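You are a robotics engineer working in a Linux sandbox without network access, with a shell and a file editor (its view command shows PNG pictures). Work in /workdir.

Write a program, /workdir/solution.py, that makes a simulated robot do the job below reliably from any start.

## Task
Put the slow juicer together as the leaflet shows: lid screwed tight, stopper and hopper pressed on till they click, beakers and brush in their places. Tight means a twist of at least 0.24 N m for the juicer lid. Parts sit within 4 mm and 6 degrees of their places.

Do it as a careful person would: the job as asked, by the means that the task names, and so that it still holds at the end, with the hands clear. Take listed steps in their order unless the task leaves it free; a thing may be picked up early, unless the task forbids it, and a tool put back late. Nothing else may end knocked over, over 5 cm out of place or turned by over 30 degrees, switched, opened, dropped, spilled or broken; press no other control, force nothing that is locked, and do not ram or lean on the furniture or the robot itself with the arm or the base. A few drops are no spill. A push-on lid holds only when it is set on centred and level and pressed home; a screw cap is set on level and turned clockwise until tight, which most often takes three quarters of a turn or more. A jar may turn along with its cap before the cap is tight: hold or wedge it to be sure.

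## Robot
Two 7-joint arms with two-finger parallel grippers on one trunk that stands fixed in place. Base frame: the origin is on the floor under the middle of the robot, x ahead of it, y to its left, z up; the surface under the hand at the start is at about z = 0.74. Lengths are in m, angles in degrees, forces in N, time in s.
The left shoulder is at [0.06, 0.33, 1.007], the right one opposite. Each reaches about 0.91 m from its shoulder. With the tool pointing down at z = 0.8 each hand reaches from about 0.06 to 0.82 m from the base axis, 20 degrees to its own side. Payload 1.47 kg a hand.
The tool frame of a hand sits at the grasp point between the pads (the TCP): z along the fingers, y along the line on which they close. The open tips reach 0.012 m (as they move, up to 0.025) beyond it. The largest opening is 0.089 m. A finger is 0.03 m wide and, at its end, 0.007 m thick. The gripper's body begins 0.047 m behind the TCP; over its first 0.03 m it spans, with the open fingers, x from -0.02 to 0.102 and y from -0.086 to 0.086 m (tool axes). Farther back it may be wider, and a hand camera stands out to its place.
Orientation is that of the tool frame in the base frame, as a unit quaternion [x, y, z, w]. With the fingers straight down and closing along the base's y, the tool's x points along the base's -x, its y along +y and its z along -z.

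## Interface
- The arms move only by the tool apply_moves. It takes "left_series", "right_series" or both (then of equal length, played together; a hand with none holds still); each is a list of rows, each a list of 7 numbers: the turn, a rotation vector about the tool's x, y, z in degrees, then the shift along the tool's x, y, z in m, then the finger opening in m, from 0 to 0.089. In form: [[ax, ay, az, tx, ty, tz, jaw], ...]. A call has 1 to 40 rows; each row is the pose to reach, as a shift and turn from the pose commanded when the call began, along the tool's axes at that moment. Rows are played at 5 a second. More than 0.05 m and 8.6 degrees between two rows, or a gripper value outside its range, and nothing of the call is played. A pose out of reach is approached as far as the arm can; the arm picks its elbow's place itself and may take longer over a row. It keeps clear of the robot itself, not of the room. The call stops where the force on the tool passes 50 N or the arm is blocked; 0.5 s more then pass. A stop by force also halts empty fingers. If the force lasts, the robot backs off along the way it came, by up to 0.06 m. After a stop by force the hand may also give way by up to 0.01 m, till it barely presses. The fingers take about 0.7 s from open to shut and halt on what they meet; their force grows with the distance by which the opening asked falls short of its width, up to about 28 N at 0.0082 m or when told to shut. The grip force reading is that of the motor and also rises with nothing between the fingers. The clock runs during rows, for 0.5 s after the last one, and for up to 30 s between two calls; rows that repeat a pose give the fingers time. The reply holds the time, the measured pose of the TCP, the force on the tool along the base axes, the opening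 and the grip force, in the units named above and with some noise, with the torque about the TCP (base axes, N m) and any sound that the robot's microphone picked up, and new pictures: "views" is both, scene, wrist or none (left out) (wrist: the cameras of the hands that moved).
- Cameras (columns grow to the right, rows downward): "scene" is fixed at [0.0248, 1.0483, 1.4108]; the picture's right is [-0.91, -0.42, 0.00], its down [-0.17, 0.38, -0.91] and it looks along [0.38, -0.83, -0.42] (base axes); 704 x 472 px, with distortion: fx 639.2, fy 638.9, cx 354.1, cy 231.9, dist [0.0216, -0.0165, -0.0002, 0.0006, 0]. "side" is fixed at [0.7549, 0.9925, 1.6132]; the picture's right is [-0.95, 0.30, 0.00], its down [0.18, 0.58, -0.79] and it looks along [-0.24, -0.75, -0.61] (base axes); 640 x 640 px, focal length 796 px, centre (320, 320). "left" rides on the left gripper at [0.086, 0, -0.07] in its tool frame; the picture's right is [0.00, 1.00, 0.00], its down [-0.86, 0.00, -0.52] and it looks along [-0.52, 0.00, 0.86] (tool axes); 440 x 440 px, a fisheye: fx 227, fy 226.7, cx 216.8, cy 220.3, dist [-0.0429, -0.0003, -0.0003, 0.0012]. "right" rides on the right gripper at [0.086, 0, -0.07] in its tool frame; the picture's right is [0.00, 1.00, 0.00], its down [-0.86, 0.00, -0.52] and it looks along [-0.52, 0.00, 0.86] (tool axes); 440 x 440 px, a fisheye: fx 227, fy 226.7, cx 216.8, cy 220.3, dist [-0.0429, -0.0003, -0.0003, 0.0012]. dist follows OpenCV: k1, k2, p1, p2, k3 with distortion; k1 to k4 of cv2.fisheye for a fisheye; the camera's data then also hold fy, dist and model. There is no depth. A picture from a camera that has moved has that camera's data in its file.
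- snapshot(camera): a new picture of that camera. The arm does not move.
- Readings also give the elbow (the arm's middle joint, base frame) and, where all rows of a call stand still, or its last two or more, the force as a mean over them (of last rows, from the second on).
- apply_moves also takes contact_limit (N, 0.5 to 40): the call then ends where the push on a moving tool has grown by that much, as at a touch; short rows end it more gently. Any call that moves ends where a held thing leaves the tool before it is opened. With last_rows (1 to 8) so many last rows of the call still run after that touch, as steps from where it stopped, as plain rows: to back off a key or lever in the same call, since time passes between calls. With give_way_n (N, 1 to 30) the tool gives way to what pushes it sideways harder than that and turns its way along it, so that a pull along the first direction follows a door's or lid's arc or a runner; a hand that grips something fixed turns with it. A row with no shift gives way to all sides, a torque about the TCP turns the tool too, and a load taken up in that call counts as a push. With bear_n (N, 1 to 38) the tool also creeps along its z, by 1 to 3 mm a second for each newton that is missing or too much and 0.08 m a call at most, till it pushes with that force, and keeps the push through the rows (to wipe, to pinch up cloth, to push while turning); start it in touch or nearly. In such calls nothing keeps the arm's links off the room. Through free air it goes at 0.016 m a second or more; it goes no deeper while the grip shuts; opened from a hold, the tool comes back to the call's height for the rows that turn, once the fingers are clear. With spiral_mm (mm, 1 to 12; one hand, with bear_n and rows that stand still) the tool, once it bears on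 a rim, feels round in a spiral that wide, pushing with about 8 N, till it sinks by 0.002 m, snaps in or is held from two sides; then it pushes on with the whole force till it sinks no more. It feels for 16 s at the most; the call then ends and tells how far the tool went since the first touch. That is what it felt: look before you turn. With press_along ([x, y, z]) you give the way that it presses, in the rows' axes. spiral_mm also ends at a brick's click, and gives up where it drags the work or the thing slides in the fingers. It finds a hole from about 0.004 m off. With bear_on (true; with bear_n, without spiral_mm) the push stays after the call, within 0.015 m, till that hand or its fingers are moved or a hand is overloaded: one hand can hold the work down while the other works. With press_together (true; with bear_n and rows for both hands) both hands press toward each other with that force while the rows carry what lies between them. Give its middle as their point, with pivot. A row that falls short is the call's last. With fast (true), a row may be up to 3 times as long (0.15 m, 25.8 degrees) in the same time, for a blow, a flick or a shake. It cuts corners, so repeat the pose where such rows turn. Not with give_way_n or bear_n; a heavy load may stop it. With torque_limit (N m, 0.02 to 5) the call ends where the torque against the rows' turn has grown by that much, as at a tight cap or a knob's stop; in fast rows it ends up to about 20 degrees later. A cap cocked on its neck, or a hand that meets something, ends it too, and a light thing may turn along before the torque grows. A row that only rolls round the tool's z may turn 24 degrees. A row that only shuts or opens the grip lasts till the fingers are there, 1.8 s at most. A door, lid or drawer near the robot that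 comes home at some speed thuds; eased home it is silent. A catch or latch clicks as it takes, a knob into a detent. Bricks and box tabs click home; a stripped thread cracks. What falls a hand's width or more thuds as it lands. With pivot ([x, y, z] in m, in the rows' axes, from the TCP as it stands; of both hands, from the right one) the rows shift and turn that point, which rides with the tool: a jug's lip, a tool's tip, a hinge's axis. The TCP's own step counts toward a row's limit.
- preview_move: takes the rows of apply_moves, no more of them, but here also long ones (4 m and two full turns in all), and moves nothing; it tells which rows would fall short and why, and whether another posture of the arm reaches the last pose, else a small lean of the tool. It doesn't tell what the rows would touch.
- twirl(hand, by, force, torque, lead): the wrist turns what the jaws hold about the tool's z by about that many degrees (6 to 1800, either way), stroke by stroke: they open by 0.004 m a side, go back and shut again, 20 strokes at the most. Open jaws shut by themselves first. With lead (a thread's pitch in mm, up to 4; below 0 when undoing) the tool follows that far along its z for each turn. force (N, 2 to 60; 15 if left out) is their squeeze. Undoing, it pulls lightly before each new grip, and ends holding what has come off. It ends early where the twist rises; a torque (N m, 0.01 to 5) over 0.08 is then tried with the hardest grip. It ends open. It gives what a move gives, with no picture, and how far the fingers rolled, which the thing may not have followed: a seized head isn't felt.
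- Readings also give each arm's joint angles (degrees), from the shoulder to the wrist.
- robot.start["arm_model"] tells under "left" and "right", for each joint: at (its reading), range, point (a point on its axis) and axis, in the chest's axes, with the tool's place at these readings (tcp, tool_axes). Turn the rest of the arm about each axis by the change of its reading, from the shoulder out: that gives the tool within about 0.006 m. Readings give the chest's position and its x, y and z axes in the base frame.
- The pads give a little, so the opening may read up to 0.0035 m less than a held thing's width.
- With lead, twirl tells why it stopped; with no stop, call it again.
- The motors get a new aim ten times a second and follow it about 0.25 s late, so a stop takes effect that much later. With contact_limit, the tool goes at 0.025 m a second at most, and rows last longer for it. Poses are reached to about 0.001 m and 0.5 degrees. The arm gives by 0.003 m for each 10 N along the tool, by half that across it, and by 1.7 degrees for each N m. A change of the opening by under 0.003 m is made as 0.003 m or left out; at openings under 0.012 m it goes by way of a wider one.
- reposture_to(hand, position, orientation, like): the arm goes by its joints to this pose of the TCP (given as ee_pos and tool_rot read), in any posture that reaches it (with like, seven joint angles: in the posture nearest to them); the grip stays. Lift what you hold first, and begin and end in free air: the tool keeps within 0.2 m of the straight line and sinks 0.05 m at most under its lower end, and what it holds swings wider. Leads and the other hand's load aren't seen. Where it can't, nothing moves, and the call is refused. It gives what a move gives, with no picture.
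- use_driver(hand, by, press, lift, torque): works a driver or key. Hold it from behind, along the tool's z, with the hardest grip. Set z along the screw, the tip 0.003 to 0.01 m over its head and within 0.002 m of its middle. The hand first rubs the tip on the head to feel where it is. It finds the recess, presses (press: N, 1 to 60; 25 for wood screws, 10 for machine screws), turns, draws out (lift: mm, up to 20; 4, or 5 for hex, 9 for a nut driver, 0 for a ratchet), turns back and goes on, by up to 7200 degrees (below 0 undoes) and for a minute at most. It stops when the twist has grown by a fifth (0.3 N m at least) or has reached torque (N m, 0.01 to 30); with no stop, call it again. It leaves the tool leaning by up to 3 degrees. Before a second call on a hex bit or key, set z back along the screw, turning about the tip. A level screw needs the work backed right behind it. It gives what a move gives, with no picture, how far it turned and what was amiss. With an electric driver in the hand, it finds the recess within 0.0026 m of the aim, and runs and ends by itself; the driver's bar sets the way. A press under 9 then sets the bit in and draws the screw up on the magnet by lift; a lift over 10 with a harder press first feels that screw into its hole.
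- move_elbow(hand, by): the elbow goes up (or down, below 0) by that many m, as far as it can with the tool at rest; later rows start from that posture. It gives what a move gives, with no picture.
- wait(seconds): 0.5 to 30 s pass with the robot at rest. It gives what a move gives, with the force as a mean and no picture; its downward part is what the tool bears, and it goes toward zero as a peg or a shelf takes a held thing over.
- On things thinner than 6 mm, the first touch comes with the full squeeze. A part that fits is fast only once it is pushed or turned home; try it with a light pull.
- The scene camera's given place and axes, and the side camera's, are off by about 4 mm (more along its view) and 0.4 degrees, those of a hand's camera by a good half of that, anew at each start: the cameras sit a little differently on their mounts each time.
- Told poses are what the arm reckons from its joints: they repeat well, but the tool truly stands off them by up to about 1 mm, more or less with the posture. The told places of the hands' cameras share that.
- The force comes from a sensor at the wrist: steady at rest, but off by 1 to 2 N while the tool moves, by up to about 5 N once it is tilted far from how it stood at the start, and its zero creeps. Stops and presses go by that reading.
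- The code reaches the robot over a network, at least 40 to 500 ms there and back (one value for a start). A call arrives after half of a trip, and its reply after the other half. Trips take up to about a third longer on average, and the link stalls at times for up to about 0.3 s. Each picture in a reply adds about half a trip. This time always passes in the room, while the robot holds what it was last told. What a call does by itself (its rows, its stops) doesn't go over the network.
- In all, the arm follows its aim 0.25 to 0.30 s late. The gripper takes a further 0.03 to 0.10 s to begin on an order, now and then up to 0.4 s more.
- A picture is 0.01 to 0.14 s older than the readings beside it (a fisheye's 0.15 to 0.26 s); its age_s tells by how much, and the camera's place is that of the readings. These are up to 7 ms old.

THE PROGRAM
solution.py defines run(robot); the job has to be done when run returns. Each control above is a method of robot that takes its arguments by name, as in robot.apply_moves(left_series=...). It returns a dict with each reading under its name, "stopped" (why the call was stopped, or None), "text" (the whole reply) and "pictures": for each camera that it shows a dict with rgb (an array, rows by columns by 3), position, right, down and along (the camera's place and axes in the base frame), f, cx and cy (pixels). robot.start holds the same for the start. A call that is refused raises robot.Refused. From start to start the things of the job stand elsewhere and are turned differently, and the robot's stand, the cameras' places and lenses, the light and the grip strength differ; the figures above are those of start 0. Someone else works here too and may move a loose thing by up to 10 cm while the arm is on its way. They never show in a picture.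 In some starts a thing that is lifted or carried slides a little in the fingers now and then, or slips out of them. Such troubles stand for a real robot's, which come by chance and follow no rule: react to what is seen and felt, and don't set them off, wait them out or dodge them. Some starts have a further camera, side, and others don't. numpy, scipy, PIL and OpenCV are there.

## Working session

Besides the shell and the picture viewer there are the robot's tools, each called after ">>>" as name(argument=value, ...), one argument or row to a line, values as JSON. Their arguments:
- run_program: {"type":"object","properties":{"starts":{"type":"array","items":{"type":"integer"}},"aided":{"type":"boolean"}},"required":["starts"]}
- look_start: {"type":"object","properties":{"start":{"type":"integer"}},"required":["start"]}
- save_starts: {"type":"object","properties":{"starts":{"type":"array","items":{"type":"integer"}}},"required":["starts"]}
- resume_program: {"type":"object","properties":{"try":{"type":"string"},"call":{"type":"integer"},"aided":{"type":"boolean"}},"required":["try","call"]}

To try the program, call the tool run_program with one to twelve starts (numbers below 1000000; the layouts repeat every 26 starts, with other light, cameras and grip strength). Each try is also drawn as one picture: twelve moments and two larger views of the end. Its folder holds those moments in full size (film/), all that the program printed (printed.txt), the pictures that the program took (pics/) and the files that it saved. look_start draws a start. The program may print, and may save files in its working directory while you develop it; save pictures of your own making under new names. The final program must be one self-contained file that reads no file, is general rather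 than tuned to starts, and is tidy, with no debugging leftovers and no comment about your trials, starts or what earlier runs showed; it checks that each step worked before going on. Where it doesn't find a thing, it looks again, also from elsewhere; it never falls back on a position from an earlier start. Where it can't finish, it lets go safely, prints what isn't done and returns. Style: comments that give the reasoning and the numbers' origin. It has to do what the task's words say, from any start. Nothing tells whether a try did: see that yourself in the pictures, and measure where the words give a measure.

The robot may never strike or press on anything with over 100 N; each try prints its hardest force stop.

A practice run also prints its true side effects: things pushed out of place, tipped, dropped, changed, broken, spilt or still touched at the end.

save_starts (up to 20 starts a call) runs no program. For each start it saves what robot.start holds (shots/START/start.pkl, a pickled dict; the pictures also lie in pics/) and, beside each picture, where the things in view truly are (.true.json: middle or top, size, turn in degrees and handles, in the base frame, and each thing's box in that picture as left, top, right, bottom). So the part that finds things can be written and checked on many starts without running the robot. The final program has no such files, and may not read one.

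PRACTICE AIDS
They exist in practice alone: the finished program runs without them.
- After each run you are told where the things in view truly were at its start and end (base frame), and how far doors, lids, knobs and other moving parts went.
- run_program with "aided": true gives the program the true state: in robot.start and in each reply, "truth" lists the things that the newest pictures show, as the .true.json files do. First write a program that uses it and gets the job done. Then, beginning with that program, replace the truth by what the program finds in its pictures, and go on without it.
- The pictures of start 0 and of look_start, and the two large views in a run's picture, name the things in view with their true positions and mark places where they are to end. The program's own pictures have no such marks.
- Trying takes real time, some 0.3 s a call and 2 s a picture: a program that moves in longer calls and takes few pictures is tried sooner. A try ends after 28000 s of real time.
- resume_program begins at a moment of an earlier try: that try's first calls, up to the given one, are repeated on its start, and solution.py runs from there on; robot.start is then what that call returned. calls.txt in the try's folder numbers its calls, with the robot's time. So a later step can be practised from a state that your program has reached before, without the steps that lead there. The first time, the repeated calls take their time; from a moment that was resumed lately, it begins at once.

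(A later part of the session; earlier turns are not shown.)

```bash
cd /workdir && cat src/40_sight.py src/45_search.py src/50_world.py
```

```text
# ---------------------------------------------------------------------------
# Sight: the edges that a solid should show are laid over a hand camera's
# picture, and its pose is changed until they match the picture's own edges.
# ---------------------------------------------------------------------------

TABLE_SPOTS = np.array([(x, y, TABLE) for x in np.arange(0.22, 0.8, 0.02)
                        for y in np.arange(-0.45, 0.45, 0.02)])


def sample(image, pixels, method=cv2.INTER_LINEAR):
    """The image at an n x m array of pixels; 0 outside of it."""
    return cv2.remap(image, pixels.astype(np.float32), None, method)


class View:
    """One picture of a hand's fisheye camera."""

    def __init__(self, picture, mount, tool, jaw):
        self.picture, self.tool = picture, tool
        axes = np.column_stack([picture[key] for key in ("right", "down", "along")])
        self.told = pose(picture["position"], Rotation.from_matrix(axes).as_matrix())
        self.remount(mount)
        self.image = cv2.GaussianBlur(np.float32(picture["rgb"]), (0, 0), 0.7)
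        self.usable = self.beside_hand(jaw)
        # Edge direction as a doubled angle, so that light-dark and dark-light count alike.
        # Its length levels off at 1 from about 3 grey values a pixel, which is above the grain.
        gx, gy = (cv2.Scharr(self.image, -1, k, 1 - k) / 32 for k in (1, 0))
        xx, yy, xy = (np.mean(product, 2) for product in (gx * gx, gy * gy, gx * gy))
        self.flow = np.dstack([xx - yy, 2 * xy]) * (self.usable / (xx + yy + 5))[..., None]
        self.rough_flow = cv2.GaussianBlur(self.flow, (0, 0), 2.0)
        # Colours are taken against the grey table's, which cancels the light and the cast.
        table = self.project(TABLE_SPOTS[self.shows(TABLE_SPOTS)])
        grey = np.median(sample(self.image, table[None]) if len(table) else self.image, (0, 1))
        r, g, b = np.moveaxis(np.log((self.image + 8) / (grey + 8)), 2, 0)
        self.tint = np.dstack([(r + g + b) / 3, r - g, b - g])

    def remount(self, mount):
        """Allow for the camera sitting off its told place by this shift and turn."""
        self.T = self.told @ small(mount)
        self.eye = self.T[:3, 3]

    def project(self, P):
        lens, Q = self.picture, (P - self.eye) @ self.T[:3, :3]
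        out = np.hypot(Q[..., 0], Q[..., 1]) + 1e-9
        angle = np.arctan2(out, Q[..., 2])
        scale = angle * np.polyval([*lens["dist"][::-1], 1], angle ** 2) / out
        return Q[..., :2] * scale[..., None] * (lens["f"], lens["fy"]) + (lens["cx"], lens["cy"])

    def beside_hand(self, jaw):
        """1 where the picture shows the room: in the lens's circle, and off the own hand."""
        lens, mask = self.picture, np.zeros(self.image.shape[:2], np.uint8)
        cv2.circle(mask, (int(lens["cx"]), int(lens["cy"])), int(1.04 * lens["f"]), 1, -1)
        mask[:2] = mask[:, :2] = mask[:, -2:] = 0
        balls = hand_balls(jaw)
        middles = carry(self.tool, balls[:, :3])
        for middle, (u, v), (_, _, z, radius) in zip(middles, self.project(middles), balls):
            if z > CAMERA_AT[2]:
                size = lens["f"] * (radius + 2 * MM) / norm(middle - self.eye)
                cv2.circle(mask, (round(u), round(v)), round(size), 0, -1)
        return np.float32(cv2.morphologyEx(mask, cv2.MORPH_OPEN, np.ones((11, 11), np.uint8)))

    def shows(self, P, others=()):
        """Whether points are in the picture, and not behind any (solid, pose) of the others."""
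        shown = sample(self.usable, self.project(P)[None])[0] > 0.99
        for solid, T in others:
            back = inverse(T)
            shown[shown] = ~solid.hides(carry(back, P[shown]), carry(back, self.eye)[0])
        return shown

    def edges(self, solid, T, others=()):
        """The solid's edges that this picture should show, some four pixels apart."""
        eye = carry(inverse(T), self.eye)[0]
        P, D = solid.edges(eye, np.clip(norm(eye - solid.middle) / 60, 2 * MM, 5 * MM))
        shown = self.shows(carry(T, P), others)
        return P[shown], D[shown]

    def lay(self, P, D, T):
        """Pixels and directions in the picture of edges at a pose, or at a stack of poses."""
        pixels = self.project(carry(T, P))
        return pixels, unit(self.project(carry(T, P + D * MM)) - pixels)

    def support(self, P, D, poses, rough=False):
        """For each pose, how many of the edge points lie on an edge that runs their way."""
        pixels, way = self.lay(P, D, poses)
        flow, (u, v) = sample(self.rough_flow if rough else self.flow, pixels), np.moveaxis(way, -1, 0)
        return np.sum(flow[..., 0] * (v * v - u * u) - flow[..., 1] * 2 * u * v, -1)

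    def likeness(self, colour, P):
        """How much the picture has this colour at an n x m array of points, masked where unseen."""
        pixels = self.project(P)
        # Shading changes the brightness by a third, and cameras differ as much in saturation.
        leeway = np.array([0.35, 0.05, 0.05]) + np.array([0, 0.3, 0.3]) * norm(colour[1:])
        likeness = np.exp(-norm((sample(self.tint, pixels) - colour) / leeway) ** 2 / 2)
        return np.ma.array(likeness, mask=sample(self.usable, pixels) < 0.99)

    def match(self, P, D, T, window):
        """The picture's edge within a window (pixels) of each point: place, normal, weight."""
        pixels, way = self.lay(P, D, T)
        normal, offsets = way[:, ::-1] * [1, -1], np.arange(-window - 1, window + 1.1, 0.5)
        line = pixels[:, None] + offsets[:, None] * normal[:, None]
        colours = sum(sample(self.image, line + k * way[:, None], cv2.INTER_CUBIC)
                      for k in (-1.2, 0, 1.2)) / 3
        slope = norm(colours[:, 2:] - colours[:, :-2]) / np.sqrt(3)
        offsets, inner = offsets[2:-2], slope[:, 1:-1]
        peak = (inner >= slope[:, 2:]) & (inner > slope[:, :-2])
        best = np.argmax(peak * np.sqrt(inner) * np.exp(-(offsets / window) ** 2), 1)
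        each = np.arange(len(P))
        before, at, after = (slope[each, best + k] for k in range(3))
        found = peak[each, best]
        offset = offsets[best] + found * (before - after) / np.minimum(before - 2 * at + after, -1e-6) / 4
        return pixels + offset[:, None] * normal, normal, found * np.clip((at - 1) / 5, 0, 1)


def least_squares(misses, weights, x, spread):
    """The x that makes misses(x) (pixels) small, with outliers played down.

    Each x is expected within its spread of 0. Neighbouring edge points err alike, so a
    point counts as if it were good to one pixel only.
    """
    free = np.flatnonzero(spread)
    x = np.array(x, float)
    for _ in range(3):
        miss = misses(x)
        J = np.column_stack([(misses(x + 1e-5 * (np.arange(len(x)) == k)) - miss) / 1e-5
                             for k in free])
        w = weights / (1 + (miss / 0.7) ** 2)
        x[free] -= np.linalg.solve(J.T @ (J * w[:, None]) + np.diag(spread[free] ** -2.0),
                                   J.T @ (w * miss) + x[free] / spread[free] ** 2)
    return x


def twist(x=0.0, y=0.0, z=0.0, about_x=0.0, about_y=0.0, about_z=0.0):
    """Shifts (mm) and turns (degrees) as small() takes them; of lists, every combination."""
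    grid = np.stack(np.meshgrid(x, y, z, about_x, about_y, about_z), -1).reshape(-1, 6)
    return np.squeeze(grid * np.repeat([MM, np.pi / 180], 3))


def steps(reach, step):
    return np.arange(-reach, reach + step / 2, step)


def scatter(seen, frame, local, spread):
    """The offset that the pictures bear out best, from ever closer scatters round the best so far."""
    random, count = np.random.default_rng(0), sum(len(P) for _, P, _ in seen)
    skip, best = count // 200 + 1, np.zeros((1, 6))
    for width in (1.3, 0.6, 0.3, 0.15):
        draws = 40 * np.count_nonzero(spread) ** 2
        tries = np.vstack([np.zeros(6), best,
                           random.choice(best, draws) + width * spread * random.normal(size=(draws, 6))])
        poses = frame @ small(tries) @ local
        merit = sum(view.support(P[::skip], D[::skip], poses, width > 0.5) for view, P, D in seen)
        best = tries[np.argsort(0.004 * norm(tries / (spread + 1e-9)) - merit * skip / count)[:12]]
    return best[0]


def fit(views, solid, T, others, frame, spread):
    """Match a solid that is thought to be at T; it may be off by the spread along frame's axes.

    Gives its pose, the share of its edge points that the pictures bear out, and their number.
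    """
    seen = [(view, *view.edges(solid, T, others)) for view in views]
    seen = [entry for entry in seen if len(entry[1]) > 5]
    count = sum(len(P) for _, P, _ in seen)
    if not count:
        return T, 0.0, 0
    local = inverse(frame) @ T
    x = scatter(seen, frame, local, spread)
    for window in (3, 2, 1.5):
        found = [view.match(P, D, frame @ small(x) @ local, window) for view, P, D in seen]

        def misses(x):
            moved = frame @ small(x) @ local
            return np.concatenate([np.sum((view.project(carry(moved, P)) - pixels) * normal, 1)
                                   for (view, P, _), (pixels, normal, _) in zip(seen, found)])

        x = least_squares(misses, np.concatenate([f[2] for f in found]), x, spread)
    T = frame @ small(x) @ local
    return T, sum(view.support(P, D, T[None])[0] for view, P, D in seen) / count, count


def calibrate(views, mount, things):
    """How one camera sits off its told place, from its views of (solid, pose) things.

    Only the true mount lets each thing stand at one spot in the views from all sides.
    """
    spread = np.concatenate([twist(3, 3, 3, 0.3, 0.3, 0.3)] + [twist(5, 5, about_z=3)] * len(things))
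    x = np.r_[mount, np.zeros(6 * len(things))]
    seen = [(view, k, *view.edges(*thing, things[:k] + things[k + 1:]))
            for view in views for k, thing in enumerate(things)]
    seen = [entry for entry in seen if len(entry[2]) > 10]

    def arrange(x):
        for view in views:
            view.remount(x[:6])
        return np.array([T for _, T in things]) @ small(x[6:].reshape(-1, 6))

    for window in (3, 2, 1.5, 1.5):
        poses = arrange(x)
        found = [view.match(P, D, poses[k], window) for view, k, P, D in seen]

        def misses(x):
            moved = arrange(x)
            return np.concatenate([np.sum((view.project(carry(moved[k], P)) - pixels) * normal, 1)
                                   for (view, k, P, _), (pixels, normal, _) in zip(seen, found)])

        x = least_squares(misses, np.concatenate([f[2] for f in found]), x, spread)
    arrange(x)
    return x[:6]


# ---------------------------------------------------------------------------
# Finding a part anywhere on the table: colour narrows down where to try its
# edges, and the spots where those match best are then fitted closely.
# ---------------------------------------------------------------------------

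CELL = 0.06                               # a part's edges look much the same within such a square


def is_lying(T):
    return 20 < tilt_of(T) < 160


def shade(views, part, P):
    """How much of the part's colour the views show at each of n sets of points."""
    if not views:
        return np.zeros(len(P))
    return np.ma.hstack([view.likeness(part.colour, P) for view in views]).mean(1).filled(0)


def nearest_views(views, point, count):
    showing = [view for view in views if view.shows(point[None])[0]]
    return sorted(showing, key=lambda view: norm(view.eye - point))[:count]


def edge_score(views, solid, T, poses):
    """The share of the edges, as they show at T, that the views bear out at each of the poses."""
    seen = [(view, *view.edges(solid, T)) for view in views]
    count = sum(len(P) for _, P, _ in seen)
    skip = count // 250 + 1
    support = (view.support(P[::skip], D[::skip], poses) for view, P, D in seen if len(P))
    return sum(support, np.zeros(len(poses))) * skip / (count + 10)


def guesses(views, part, rest, cells):
    """(merit, pose) of the likeliest spot in each cell for a part that lies in one way."""
    P = carry(rest, part.body.points[::len(part.body.points) // 40 + 1])
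    spun = np.array([carry(turn("z", 137.5 * k), p)[0] for k, p in enumerate(P)])   # for any heading
    coarse, fine = (small(twist(steps(30, step), steps(30, step))) for step in (12, 4))
    shades = np.array([shade(views, part, carry(coarse, spun) + cell).max() for cell in cells])
    headings, solid = (AROUND, part.solid) if is_lying(rest) else ([0], part.body)
    found = []
    for cell in cells[shades > 0.5 * shades.max()]:
        near = nearest_views(views, cell + P.mean(0), 3)
        for heading in headings if near else ():
            T = pose(cell) @ turn("z", heading) @ rest
            merit = edge_score(near, solid, T, fine @ T) + 0.5 * shade(near, part, carry(fine @ T, P))
            found.append((merit.max(), fine[merit.argmax()] @ T))
    return found


def spin_to_match(views, part, T):
    """T turned about the part's own axis to where its spouts, ribs or bristles show."""
    spins = [T @ turn("z", yaw) for yaw in range(0, part.period or 1, 15)]
    near = nearest_views(views, carry(T, part.solid.middle)[0], 4)
    tries = small(twist(about_z=steps(6, 3)))
    scores = np.array([edge_score(near, part.solid, spin, spin @ tries) for spin in spins])
    k, j = np.unravel_index(scores.argmax(), scores.shape)
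    return spins[k] @ tries[j]


class Sighting:
    """A part matched near the pose T, from which it may be off by the spread along frame's axes."""

    def __init__(self, views, part, T, others, frame, spread):
        self.T, self.score, self.count = fit(views, part.solid, T, others, frame, spread)
        P = carry(self.T, part.body.points)
        colour = np.ma.concatenate([np.ma.zeros(1)] + [
            view.likeness(part.colour, P[None])[0][view.shows(P, others)] for view in views])
        self.shade = colour.mean()
        self.merit = self.score + 0.5 * self.shade
        # A part that is there bears out over half of its edges; clutter reaches a third.
        self.sure = self.count >= 15 and self.score > 0.38 and self.shade > 0.12


def sight_resting(views, part, T, others, reach=4):
    """Match a part that may have slid (mm) and turned a little on what it rests on."""
    return Sighting(views, part, T, others, pose(carry(T, part.solid.middle)[0]),
                    twist(reach, reach, about_z=4 if part.period or is_lying(T) else 0))


def sight_either(views, part, T, others, frame, close, wide):
    """Match within the close spread, unless the wide one clearly does better."""
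    near, far = (Sighting(views, part, T, others, frame, spread) for spread in (close, wide))
    far = Sighting(views, part, far.T, others, frame, wide / 3)     # its edges as they now show
    return far if far.score > near.score + 0.05 else near


def search(views, part, rests, cells, others):
    """The sure sightings of a part that rests in one of these ways in one of the cells."""
    def vacant(T):
        P = carry(T, part.body.points)
        return all(np.mean(solid.distance(carry(inverse(at), P)) < 2 * MM) < 0.2 for solid, at in others)

    found = sorted((guess for rest in rests for guess in guesses(views, part, rest, cells)),
                   key=lambda guess: -guess[0])
    found = [guess for guess in found[:20] if vacant(guess[1])][:8]
    sightings = []
    for merit, T in found:
        if merit > 0.7 * found[0][0]:
            near = nearest_views(views, carry(T, part.solid.middle)[0], 5)
            for _ in range(2 if part.period else 1):
                seen = sight_resting(near, part, spin_to_match(near, part, T), others)
                T = seen.T
            sightings.append(seen)
    return [seen for seen in sightings if seen.sure]


# ---------------------------------------------------------------------------
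# What is known of the room
# ---------------------------------------------------------------------------

AMPLE = 0.03                              # more clearance than this is worth nothing more
LEAFLET = Solid(Block((0, 306), (-205, 205), (-8, 0)))            # x runs up the sheet
LEAFLET_LEAN = turn("y", -60)
DOOR_POST = Solid(Block((80, 200), (-50, 15), (0, 900)))          # stands proud of the wall


class World:
    def __init__(self):
        self.at = {}                      # the pose of each part that is neither held nor lost
        self.lost = {}                    # where a lost part was last known to be
        self.fitted = set()               # the base, and the parts that are in their places on it
        self.wall = None                  # y of the wall on the right
        self.leaflet = None

    def things(self, without=None):
        return [(part.solid, T) for part, T in self.at.items() if part is not without]

    def seat(self, part):
        return self.at[part.host] @ part.place

    def move(self, part, T):
        """A part is seen at T, and so is what sits on it."""
        for guest in self.fitted:
            if guest.host is part:
                self.move(guest, T @ inverse(self.at[part]) @ self.at[guest])
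        self.at[part] = T

    def lose(self, part, T):
        for guest in [guest for guest in self.fitted if guest.host is part]:
            self.lose(guest, self.at[guest])
        self.at.pop(part, None)
        self.fitted.discard(part)
        self.lost[part] = T

    def gaps(self, middles, radii, without=None):
        """Clearance of each ball. What is known less well counts as that much thicker."""
        radii = np.broadcast_to(radii, middles.shape[:-1])
        gaps = np.minimum(middles[..., 2] - TABLE, middles[..., 1] - self.wall - 6 * MM) - radii
        things = [(part.solid, T, 0 if part in self.fitted else 3 * MM)
                  for part, T in self.at.items() if part is not without]
        things.append((DOOR_POST, standing(0, self.wall), 6 * MM))
        if self.leaflet is not None:
            things.append((LEAFLET, self.leaflet, 6 * MM))
        for solid, T, doubt in things:
            away = middles - carry(T, solid.middle)[0]
            near = np.einsum("...i,...i", away, away) < (solid.size + radii + AMPLE) ** 2
            if near.any():
                distance = solid.distance(carry(inverse(T), middles[near]))
                gaps[near] = np.minimum(gaps[near], distance - radii[near] - doubt)
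        return np.minimum(gaps, AMPLE)

    def hand_gap(self, tools, balls, without=None):
        return self.gaps(carry(tools, balls[:, :3]), balls[:, 3], without).min(-1)

    def free_spot(self, part):
        """A point on the table with room round it for a part and a hand, handy for both arms."""
        taken = np.vstack([carry(T, solid.points) for solid, T in self.things(part)])[:, :2]
        room = KDTree(taken).query(TABLE_SPOTS[:, :2])[0].clip(None, part.solid.size + 0.05)
        return TABLE_SPOTS[np.argmax(room - 0.1 * norm((TABLE_SPOTS[:, :2] - (0.42, 0)) * (3, 1)))]
```

```bash
cd /workdir && cat src/60_arm.py src/65_plans.py src/68_scout.py
```

```text
# ---------------------------------------------------------------------------
# One arm: its calls to the robot, and the planning of its ways
# ---------------------------------------------------------------------------

# Loose parts may be moved unseen, so hands travel above the tallest of them, which is 96 mm.
CRUISE = TABLE + 0.115


class Setback(Exception):
    """A step did not go as planned; look again and have another try."""


def aloft(tools, balls):
    """The tool poses, raised as far as it takes for all the balls to be at cruising height."""
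    lowest = (carry(tools, balls[:, :3])[..., 2] - balls[:, 3]).min(-1)
    raised = tools.copy()
    raised[..., 2, 3] += np.maximum(0, CRUISE - lowest)
    return raised


def ball_gap(middles, radii, others, other_radii):
    """The least gap between two sets of balls, for each of n postures."""
    squares = (np.sum(middles ** 2, -1)[..., None] + np.sum(others ** 2, -1)[..., None, :]
               - 2 * middles @ np.swapaxes(others, -1, -2))
    return (np.sqrt(np.abs(squares)) - radii[:, None] - other_radii).min((-1, -2))


class Arm:
    def __init__(self, robot, side, world):
        self.robot, self.side, self.world = robot, side, world
        self.chain = Chain(robot.start, side)
        self.inward = -np.sign(self.chain.shoulder[1])
        self.column = self.chain.shoulder - np.outer([0.0, 0.07, 0.14, 0.21], UP)
        self.other = None
        self.mount = np.zeros(6)
        self.jaw = OPEN
        self.held = self.hold = None      # the part in the fingers, and its pose in the tool frame
        self.clicked = False
        self.read(robot.start)
        self.aim = self.T                 # the pose from which the next rows count
        # At rest the hand hangs close before its own shoulder, clear of the other arm's work.
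        rest = pose(self.chain.shoulder + [0.24, 0, 0.04]) @ turn("z", 180) @ POINT_DOWN
        self.resting = self.chain.postures(rest[None], np.radians([10 * self.inward]))[0][0]

    # -- calls

    def read(self, reply):
        def own(key):
            return np.array(reply[f"{self.side}_{key}"])

        self.T = pose(own("ee_pos"), Rotation.from_quat(own("tool_rot")).as_matrix())
        self.q, self.width = np.radians(own("joint angles")), float(own("width"))
        self.force, self.torque = own("wrist_force"), own("torque")
        self.stopped, self.text = reply["stopped"], reply["text"]

    def call(self, control, aim, **arguments):
        """One call to the robot. aim is the pose that it commands if nothing stops it, if known."""
        self.read(getattr(self.robot, control)(**arguments))
        # Rows count from the commanded pose, which the reading lags by up to 1 mm.
        arrived = aim is not None and not self.stopped and apart(self.T, aim)[0] < 4 * MM
        self.aim = aim if arrived else self.T
        self.clicked |= bool(re.search("heard:.*(snap|click)", self.text))
        if self.held and self.width < self.held.grip.width / 3:
            lost, self.held = self.held, None
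            self.world.lose(lost, self.T @ self.hold)
            raise Setback(f"the {lost.name} slipped out of the fingers")

    def play(self, poses, **options):
        rows = inverse(self.aim) @ np.array(poses)
        spins = Rotation.from_matrix(rows[:, :3, :3]).as_rotvec(degrees=True)
        series = np.c_[spins, rows[:, :3, 3], np.full(len(rows), self.jaw)].tolist()
        self.call("apply_moves", None if "bear_n" in options else poses[-1],
                  **{f"{self.side}_series": series}, **options)

    def line(self, A, B, step):
        distance, angle = apart(A, B)
        count = int(max(distance / step, angle / 6)) + 1
        return [between(A, B, (k + 1) / count) for k in range(count)]

    def move(self, *goals, step=0.02, **options):
        """Straight from goal to goal, a step a row. Tells whether nothing stopped it."""
        poses = [T for A, B in zip((self.aim, *goals), goals) for T in self.line(A, B, step)]
        for first in range(0, len(poses), 40):
            self.play(poses[first:first + 40], **options)
            if self.stopped:
                return False
        return True

    def bear_down(self, newtons, **options):
        """Press straight down for a second, however the tool leans."""
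        self.play([self.aim] * 5, bear_n=newtons, press_along=(-self.aim[2, :3]).tolist(), **options)

    def set_jaw(self, jaw):
        if jaw != self.jaw:
            self.jaw = jaw
            self.play([self.aim])

    def wait(self):
        self.call("wait", self.aim, seconds=0.5)

    def look(self):
        self.wait()                       # a picture is up to 0.26 s older than its readings
        picture = self.robot.snapshot(camera=self.side)["pictures"][self.side]
        return View(picture, self.mount, self.T, self.width)

    # -- clearance

    def balls(self):
        """Balls over the hand and what it holds, in the tool frame."""
        balls = hand_balls(self.width)
        if self.held:
            load = carry(self.hold, self.held.solid.points)
            balls = np.vstack([balls, np.c_[load, np.full(len(load), 2 * MM)]])
        return balls

    def body(self, q):
        """Middles and radii of a few balls over the whole arm, for the other one to avoid."""
        tools, points, axes = self.chain.forward(q[None])
        links, radii = self.chain.link_balls(points, axes)
        return (np.vstack([links[0], self.column, carry(tools[0], HAND_HULL[:, :3])]),
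                np.r_[radii, [COLUMN] * len(self.column), HAND_HULL[:, 3]])

    def gap(self, q, other, balls=None):
        """Clearance of postures from the robot itself and, for links and balls, from the room."""
        tools, points, axes = self.chain.forward(q)
        links, radii = self.chain.link_balls(points, axes)
        sizes = HAND_HULL if balls is None else balls
        hand = carry(tools, sizes[:, :3])
        gaps = [self.world.gaps(links, radii).min(1),
                ball_gap(links, radii, *other) - 0.02,
                ball_gap(hand, sizes[:, 3], *other) - 0.02,
                ball_gap(hand, sizes[:, 3], links[:, :4], radii[:4]) - 0.01,
                ball_gap(hand, sizes[:, 3], self.column, COLUMN) - 0.01]
        if balls is not None:
            gaps.append(self.world.gaps(hand, balls[:, 3]).min(1))
            gaps.append((hand[..., 2] - balls[:, 3]).min(1) - (CRUISE - 0.035))
        return np.minimum.reduce(gaps)

    # -- planning

    def reach(self, paths, cost, other=None):
        """For each path of tool poses (n x m), the best posture to begin it in, and its cost.

        The cost adds to the one given, and is infinite where the arm cannot follow.
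        """
        other = self.other.body(self.other.resting if other is None else other)
        swivels = self.inward * np.array([10.0, 30.0, 55.0, -15.0])
        costs = np.full((len(paths), len(swivels)), np.inf)
        firsts = np.zeros((*costs.shape, 7))
        path, choice = np.nonzero(np.isfinite(cost)[:, None] & (costs > 0))
        if len(path):
            first, able = self.chain.postures(paths[path, 0], np.radians(swivels[choice]))
            q, gap, bend = first, AMPLE, np.inf
            for goals in np.swapaxes(paths[path], 0, 1):
                q, reached = self.chain.solve(q, goals, rounds=7)
                able &= reached & self.chain.easy(q)
                gap, bend = np.minimum(gap, self.gap(q, other)), np.minimum(bend, q[:, 3])
            stretch = np.maximum(0, 1 - np.degrees(bend) / 60)
            costs[path, choice] = np.where(able & (gap > 4 * MM), cost[path] + 0.15 * choice
                                           + 3 * (1 - gap / AMPLE) + 3 * stretch, np.inf)
            firsts[path, choice] = first
        return firsts[np.arange(len(paths)), costs.argmin(1)], costs.min(1)

    def detours(self, q, other, balls):
        """Free postures above q, and drawn in from it toward the shoulder or the table's middle."""
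        tool = self.chain.forward(q[None])[0][0]
        pulls = [far * unit((self.chain.shoulder + toward - tool[:3, 3]) * [1, 1, 0])
                 for toward, fars in ((0, (0.0, 0.04, 0.14)), ([0.33, 0.2 * self.inward, 0], (0.08, 0.2)))
                 for far in fars]
        goals = np.array([pose(rise * UP + pull) @ tool
                          for rise in (0.0, 0.05, 0.12, 0.2, 0.3) for pull in pulls])[1:]
        found, reached = self.chain.solve(np.tile(q, (len(goals), 1)), goals, rounds=14)
        return found[reached & self.chain.easy(found) & (self.gap(found, other, balls) > 0)]

    def legs(self, a, b):
        """The postures that part the way from a to b into calls of reposture_to.

        Each stays well within what that control allows, so it has no cause to go another way.
        """
        path = self.chain.forward(np.linspace(a, b, 15))[0][:, :3, 3]
        if (norm(path - np.linspace(path[0], path[-1], 15)).max() < 0.13
                and path[:, 2].min() > path[[0, -1], 2].min() - 0.03):
            return [b]
        return self.legs(a, (a + b) / 2) + self.legs((a + b) / 2, b)

    def route(self, goal):
        """The quickest clear way to a posture: the postures to pass, joint by joint."""
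        other, balls = self.other.body(self.other.q), self.balls()
        nodes = np.vstack([self.q, goal, *(self.detours(q, other, balls) for q in (self.q, goal))])
        ends, at_ends = self.chain.forward(nodes[:2])[0][:, :3, 3], self.gap(nodes[:2], other, balls)

        @cache
        def clear(a, b):
            q = np.linspace(nodes[a], nodes[b], int(np.abs(nodes[b] - nodes[a]) @ LEVERS / 0.02) + 3)
            path = self.chain.forward(q)[0][:, :3, 3]
            # Close to a tight end the way may be as tight; farther off it keeps 2 cm.
            need = np.min(at_ends.clip(None, 0.012) - 3 * MM + 0.1 * norm(path[:, None] - ends), 1)
            return all((self.gap(q[k::3], other, balls) >= need[k::3].clip(None, 0.02)).all()
                       for k in range(3))

        moves = np.abs(nodes[:, None] - nodes)
        seconds = 1.2 + moves.max(2) / 0.9 + 0.2 * norm(moves)    # 1.2 s a call, 0.9 rad a second
        while (before := dijkstra(seconds, indices=1, return_predecessors=True)[1])[0] >= 0:
            way = [0]
            while way[-1] != 1:
                way.append(before[way[-1]])
            blocked = next(((a, b) for a, b in zip(way, way[1:]) if not clear(a, b)), None)
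            if not blocked:
                return [q for a, b in zip(way, way[1:]) for q in self.legs(nodes[a], nodes[b])]
            seconds[blocked] = seconds[blocked[::-1]] = np.inf
        raise Setback(f"no clear way for the {self.side} arm")

    def rise(self):
        high = aloft(self.aim, self.balls())
        if high[2, 3] > self.aim[2, 3] + 8 * MM:
            self.move(high)

    def swing(self, q, halvings=3):
        """One leg of a route. The robot keeps wider margins, and refuses fewer short legs."""
        tool = self.chain.forward(q[None])[0][0]
        try:
            self.call("reposture_to", tool, hand=self.side, position=tool[:3, 3].tolist(),
                      orientation=Rotation.from_matrix(tool[:3, :3]).as_quat().tolist(),
                      like=np.degrees(q).tolist())
        except self.robot.Refused:
            if halvings:
                self.swing((self.q + q) / 2, halvings - 1)
                self.swing(q, halvings - 1)
            else:
                self.move(tool, contact_limit=5)
        if self.stopped or apart(self.T, tool)[0] > 0.01:
            raise Setback(f"the {self.side} arm was held up on its way")

    def travel(self, goal):
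        if np.abs(goal - self.q).max() > np.radians(2):
            self.rise()
            for q in self.route(goal):
                self.swing(q)

    def rest(self):
        self.travel(self.resting)


# ---------------------------------------------------------------------------
# Choosing an arm, a grip and a posture
# ---------------------------------------------------------------------------

BACK = 0.045                              # this far back along its fingers a hand is off any part

Option = namedtuple("Option", "cost arm index q")


def visits(tools, jaw, rise=0.0):
    """For each tool pose a hand's way: down from aloft, in along its fingers, and straight up."""
    back = tools @ shift(z=-BACK)
    return np.stack([aloft(back, hand_balls(jaw)), back, tools, shift(z=rise) @ tools], 1)


def rise_from(part, T):
    """How far a part has to go up from T to travel."""
    return max(CRUISE - carry(T, part.solid.points)[:, 2].min() + 2 * MM, part.free)


def spin_costs(part):
    """What it costs to put a part on its seat turned by each of AROUND from the leaflet's way.

    The bowl's lug fits one way only. The brush can be turned once it stands.
    """
    off = np.abs(wrap(AROUND, part.period or 1))
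    return off / 60 if part is BRUSH else np.where(off < 1, 0, np.inf if part is BOWL else 6)


class Planner:
    def __init__(self, world, arms):
        self.world, self.arms = world, arms
        self.random = np.random.default_rng(0)
        self.whim = 0.0                   # chance added to all costs, so that tries differ

    def hand_cost(self, part, paths, jaw, last_jaw):
        """How tight these ways past a part are for the hand; infinite where it has no room."""
        fingers = np.full(len(paths), AMPLE)
        for k in range(paths.shape[1] - 1, 0, -1):
            live = fingers > 0
            poses = np.linspace(paths[live, k - 1], paths[live, k], 4, axis=1)
            balls = hand_balls(last_jaw if k == paths.shape[1] - 1 else jaw)
            fingers[live] = np.minimum(fingers[live], self.world.hand_gap(poses, balls, part).min(1))
        palm = self.world.hand_gap(paths[:, 2], PALM_BALLS).clip(None, 0.02)
        return np.where((fingers > 0.3 * MM) & (palm > 3 * MM),
                        2 * (1 - fingers.clip(None, 0.01) / 0.01) + 2 * (1 - palm / 0.02), np.inf)

    def grip_visits(self, part, T, tools):
        paths = visits(tools, part.grip.open, rise_from(part, T))
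        return paths, self.hand_cost(part, paths, part.grip.open, part.grip.width)

    def touch_visits(self, part, touches):
        paths = visits(self.world.at[part] @ touches.tools, touches.jaw)
        return paths, self.hand_cost(part, paths, touches.jaw, touches.jaw) + touches.rank

    def reach(self, arm, paths, cost, other=None):
        q, cost = arm.reach(paths, cost, other)
        return q, cost + self.whim * self.random.random(len(cost))

    def options(self, paths, cost, arms, other=None):
        """The paths that one of these arms can follow, best first."""
        found = []
        for arm in arms:
            q, costs = self.reach(arm, paths, cost, other)
            costs += 0.1 * norm(q - arm.q)
            found += [Option(costs[k], arm, k, q[k]) for k in np.flatnonzero(np.isfinite(costs))]
        return sorted(found, key=lambda option: option.cost)

    def grips(self, part, target, spin_cost):
        """Each arm's best grip on a part with which it can also be put on the target."""
        source, tools, sides = self.world.at[part], part.grip.tools, np.arange(len(AROUND))
        picks, pick_cost = self.grip_visits(part, source, source @ tools)
        puts, put_cost = self.grip_visits(part, target, target @ tools)
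        # A grip goes on to the target in the same style, from any side at the cost of that spin.
        styles = np.arange(len(tools))[:, None] // len(sides) * len(sides)
        onward = styles + (np.arange(len(tools))[:, None] + sides) % len(sides)
        found = []
        for arm in self.arms:
            q0, cost0 = self.reach(arm, picks, pick_cost + part.grip.rank)
            q1, cost1 = self.reach(arm, puts[:, ::-1], put_cost)
            cost = cost0 + 0.1 * norm(q0 - arm.q) + np.min(
                cost1[onward] + spin_cost + 0.2 * norm(q1[onward] - q0[:, None]), 1)
            if np.isfinite(cost.min()):
                found.append(Option(cost.min(), arm, cost.argmin(), q0[cost.argmin()]))
        return sorted(found, key=lambda option: option.cost)

    def begin(self, options, jaw):
        """Travel to the beginning of the best option, with the other arm out of the way."""
        if not options:
            raise Setback("no hand can get at it")
        _, arm, index, q = options[0]
        arm.other.rest()
        if jaw != arm.jaw:
            arm.rise()
            arm.set_jaw(jaw)
        arm.travel(q)
        return arm, index


# ---------------------------------------------------------------------------
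# Keeping what is known of the room true to the pictures
# ---------------------------------------------------------------------------

TABLE_CELLS = np.array([(x, y, 0) for x in np.arange(0.21, 0.82, CELL)
                        for y in np.arange(-0.57, 0.6, CELL)])
# Large and plain parts come first, as those found tell what they hide of the others.
FINDING_ORDER = (BASE, BOWL, LID, WIPER, PULP, STRAINER, HOPPER, AUGER, JUICE, PUSHER, SIEVE,
                 BRUSH, STOPPER)


def in_place(part, T, seat):
    """Within the task's 4 mm and 6 degrees, less a little for what the cameras miss."""
    off = inverse(seat) @ T
    middle = part.solid.middle * UP
    return (norm(carry(off, middle)[0] - middle) < 3.5 * MM and tilt_of(off) < 5.5
            and (part is not BOWL or abs(yaw_of(off)) < 5.5))


class Scout:
    def __init__(self, world, arms, planner):
        self.world, self.arms, self.planner = world, arms, planner

    def scene(self, without):
        """The (solid, pose) of all that can hide something."""
        return self.world.things(without) + [(arm.held.solid, arm.T @ arm.hold)
                                             for arm in self.arms if arm.held not in (None, without)]

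    def look_from(self, tools, cost, arms):
        clear = self.world.hand_gap(tools, hand_balls(OPEN)) > 0.02
        options = self.planner.options(tools[:, None], np.where(clear, cost, np.inf),
                                       [arm for arm in arms if not arm.held])
        return [self.planner.begin(options, OPEN)[0].look()] if options else []

    def tour(self, arm):
        """Four views of the arm's half of the table, its camera to a different side in each."""
        side = -arm.inward
        return [view for x, y, yaw in ((0.42, 0.16, 90), (0.44, 0.2, 180), (0.62, 0.2, 270), (0.64, 0.2, 45))
                for view in self.look_from(
                    (shift(x, side * y, TABLE + 0.29) @ turn("z", side * yaw) @ POINT_DOWN)[None], 0, [arm])]

    def look_at(self, point, views):
        """One more view of a point, from a side that the views have not seen it from."""
        tools = np.array([shift(*point[:2], max(point[2], TABLE + 0.05) + up) @ turn("z", yaw)
                          @ shift(x=-out) @ POINT_DOWN
                          for yaw in AROUND[::2] for up in (0.12, 0.22, 0.3) for out in (0.04, 0.15)])
        eyes = carry(tools, CAMERA_AT)[:, 0]
        cost = 8 * norm(eyes - point)
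        for view in views:
            cost += 3 * np.maximum(0, unit(eyes - point) @ unit(view.eye - point)) ** 8
        for solid, T in self.world.things():
            local = carry(inverse(T), np.vstack([point, eyes]))
            cost += [3 * solid.hides(local[:1], eye)[0] for eye in local[1:]]
        return views + self.look_from(tools, cost, self.arms)

    def find_room(self, views):
        """The wall, from the line where the table meets it, and the leaflet, from its outline."""
        line = np.linspace((0.25, 0, TABLE), (0.8, 0, TABLE), 60)
        ys = np.arange(-0.8, -0.4, 0.002)
        support = sum(view.support(line, np.tile([1.0, 0, 0], (len(line), 1)), small(twist(y=ys / MM)))
                      for view in views)
        self.world.wall = ys[np.flatnonzero(support > 0.6 * support.max())[-1]]
        poses = small(twist(steps(100, 5), steps(250, 5))) @ standing(0.8, 0) @ LEAFLET_LEAN
        T = poses[np.argmax(edge_score(views, LEAFLET, poses[len(poses) // 2], poses))]
        self.world.leaflet = fit(views, LEAFLET, T, [], pose(T[:3, 3]), twist(5, 5, about_z=2))[0]

    def survey(self):
        world = self.world
        world.wall = self.arms[1].chain.shoulder[1] - 0.16      # until it is seen, keep close in
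        tours = {arm: self.tour(arm) for arm in self.arms}
        views = sum(tours.values(), [])
        self.find_room(views)
        for part in FINDING_ORDER:
            rest = part.on_side if part is BRUSH else part.upright
            if found := search(views, part, [rest], TABLE_CELLS, world.things()):
                world.at[part] = max(found, key=lambda seen: seen.merit).T
            else:
                world.lost[part] = standing(0.5, 0)
        for arm, tour in tours.items():
            arm.mount = calibrate(tour, arm.mount, world.things())
        for part, T in world.at.items():
            T = sight_resting(views, part, T, self.scene(part)).T
            world.at[part] = sight_resting(views, part, spin_to_match(views, part, T), self.scene(part)).T
        world.fitted = {BASE} & set(world.at)

    def confirm(self, views, part, reach=4):
        """Measure a part anew. One that is not where it was counts as lost."""
        T = self.world.at[part]
        seen = sight_resting(views, part, T, self.scene(part), reach)
        if not seen.sure:
            self.world.lose(part, T)
            raise Setback(f"the {part.name} is not where it was")
        self.world.move(part, seen.T)

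    def confirm_near(self, view, part):
        """Measure a part, and its neighbours as far as they show well."""
        self.confirm([view], part, 6)
        for other, T in list(self.world.at.items()):
            if other is not part and (other is BASE or other not in self.world.fitted):
                P = carry(T, other.body.points)
                if norm(P - view.eye).min() < 0.28 and view.shows(P, self.scene(other)).mean() > 0.8:
                    self.confirm([view], other, 2)

    def see_held(self, arm, view):
        """Measure how the part sits in the fingers. It can slide and swing between the pads."""
        part, loose = arm.held, arm.held.grip.by_wall
        spins = 1 if loose or part.period or tilt_of(arm.hold) < 170 else 0
        seen = sight_either([view], part, arm.T @ arm.hold, self.scene(part), arm.T @ part.grip.point,
                            twist(0.7, 0.5, 0.4, 0.7, 1, 2 * spins),
                            twist(3, 1, 5, 5 if loose else 1.5, 8, (4 if loose else 2) * spins))
        if seen.sure:
            arm.hold = inverse(arm.T) @ seen.T

    def sight_seated(self, views, part, T):
        spins = 1 if part.period else 0
        return sight_either(views, part, T, self.scene(part), pose(carry(T, part.solid.middle)[0]),
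                            twist(1.2, 1.2, 0.7, 1, 1, 3 * spins), twist(4, 4, 9, 7, 7, 8 * spins))

    def settle(self, part, seen):
        """Note where a part has been seen, and whether that is its place."""
        world = self.world
        world.lost.pop(part, None)
        world.at[part] = seen.T
        if part is BASE:
            world.fitted.add(part)
        elif part.host in world.fitted:
            seat = shift(z=part.proud / 2) @ world.seat(part)
            if in_place(part, seen.T, seat):
                middle = carry(seen.T, part.solid.middle * UP)[0]
                world.at[part] = shift(*middle[:2], seat[2, 3]) @ turn("z", yaw_of(seen.T))
                world.fitted.add(part)

    def check_place(self, view, part, T):
        """See whether a part that was let go at T is in its place; in doubt, from a second side."""
        views = [view]
        for again in (False, True):
            if again:
                views = self.look_at(carry(T, part.solid.height * UP)[0], views)
            if (seen := self.sight_seated(views, part, T)).sure:
                self.settle(part, seen)
                if part in self.world.fitted:
                    return
        if not seen.sure:
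            self.world.lose(part, T)
        raise Setback(f"the {part.name} is not in its place")

    def hunt(self, part):
        """Look for a lost part in ever wider circles, in any way that it can lie."""
        world, views = self.world, []
        last = world.lost[part]
        point = np.r_[carry(last, part.solid.middle)[0, :2], TABLE + 0.03]
        rests = [part.upright] if part is BASE else [part.upright, part.on_side, part.on_head]
        for radius in (0.16, 0.32, 2.0):
            if radius < 1:
                views = self.look_at(point, self.look_at(point, views))
            else:
                views = [view for arm in self.arms for view in self.tour(arm)]
            others = self.scene(part)
            found = search(views, part, rests, TABLE_CELLS[norm((TABLE_CELLS - point)[:, :2]) < radius], others)
            if part.host in world.fitted and norm(world.seat(part)[:2, 3] - point[:2]) < radius:
                found.append(self.sight_seated(views, part, spin_to_match(views, part, world.seat(part))))
            if found := [seen for seen in found if seen.sure]:
                return self.settle(part, max(found, key=lambda seen: seen.merit))
        raise Setback(f"the {part.name} is nowhere to be seen")
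```

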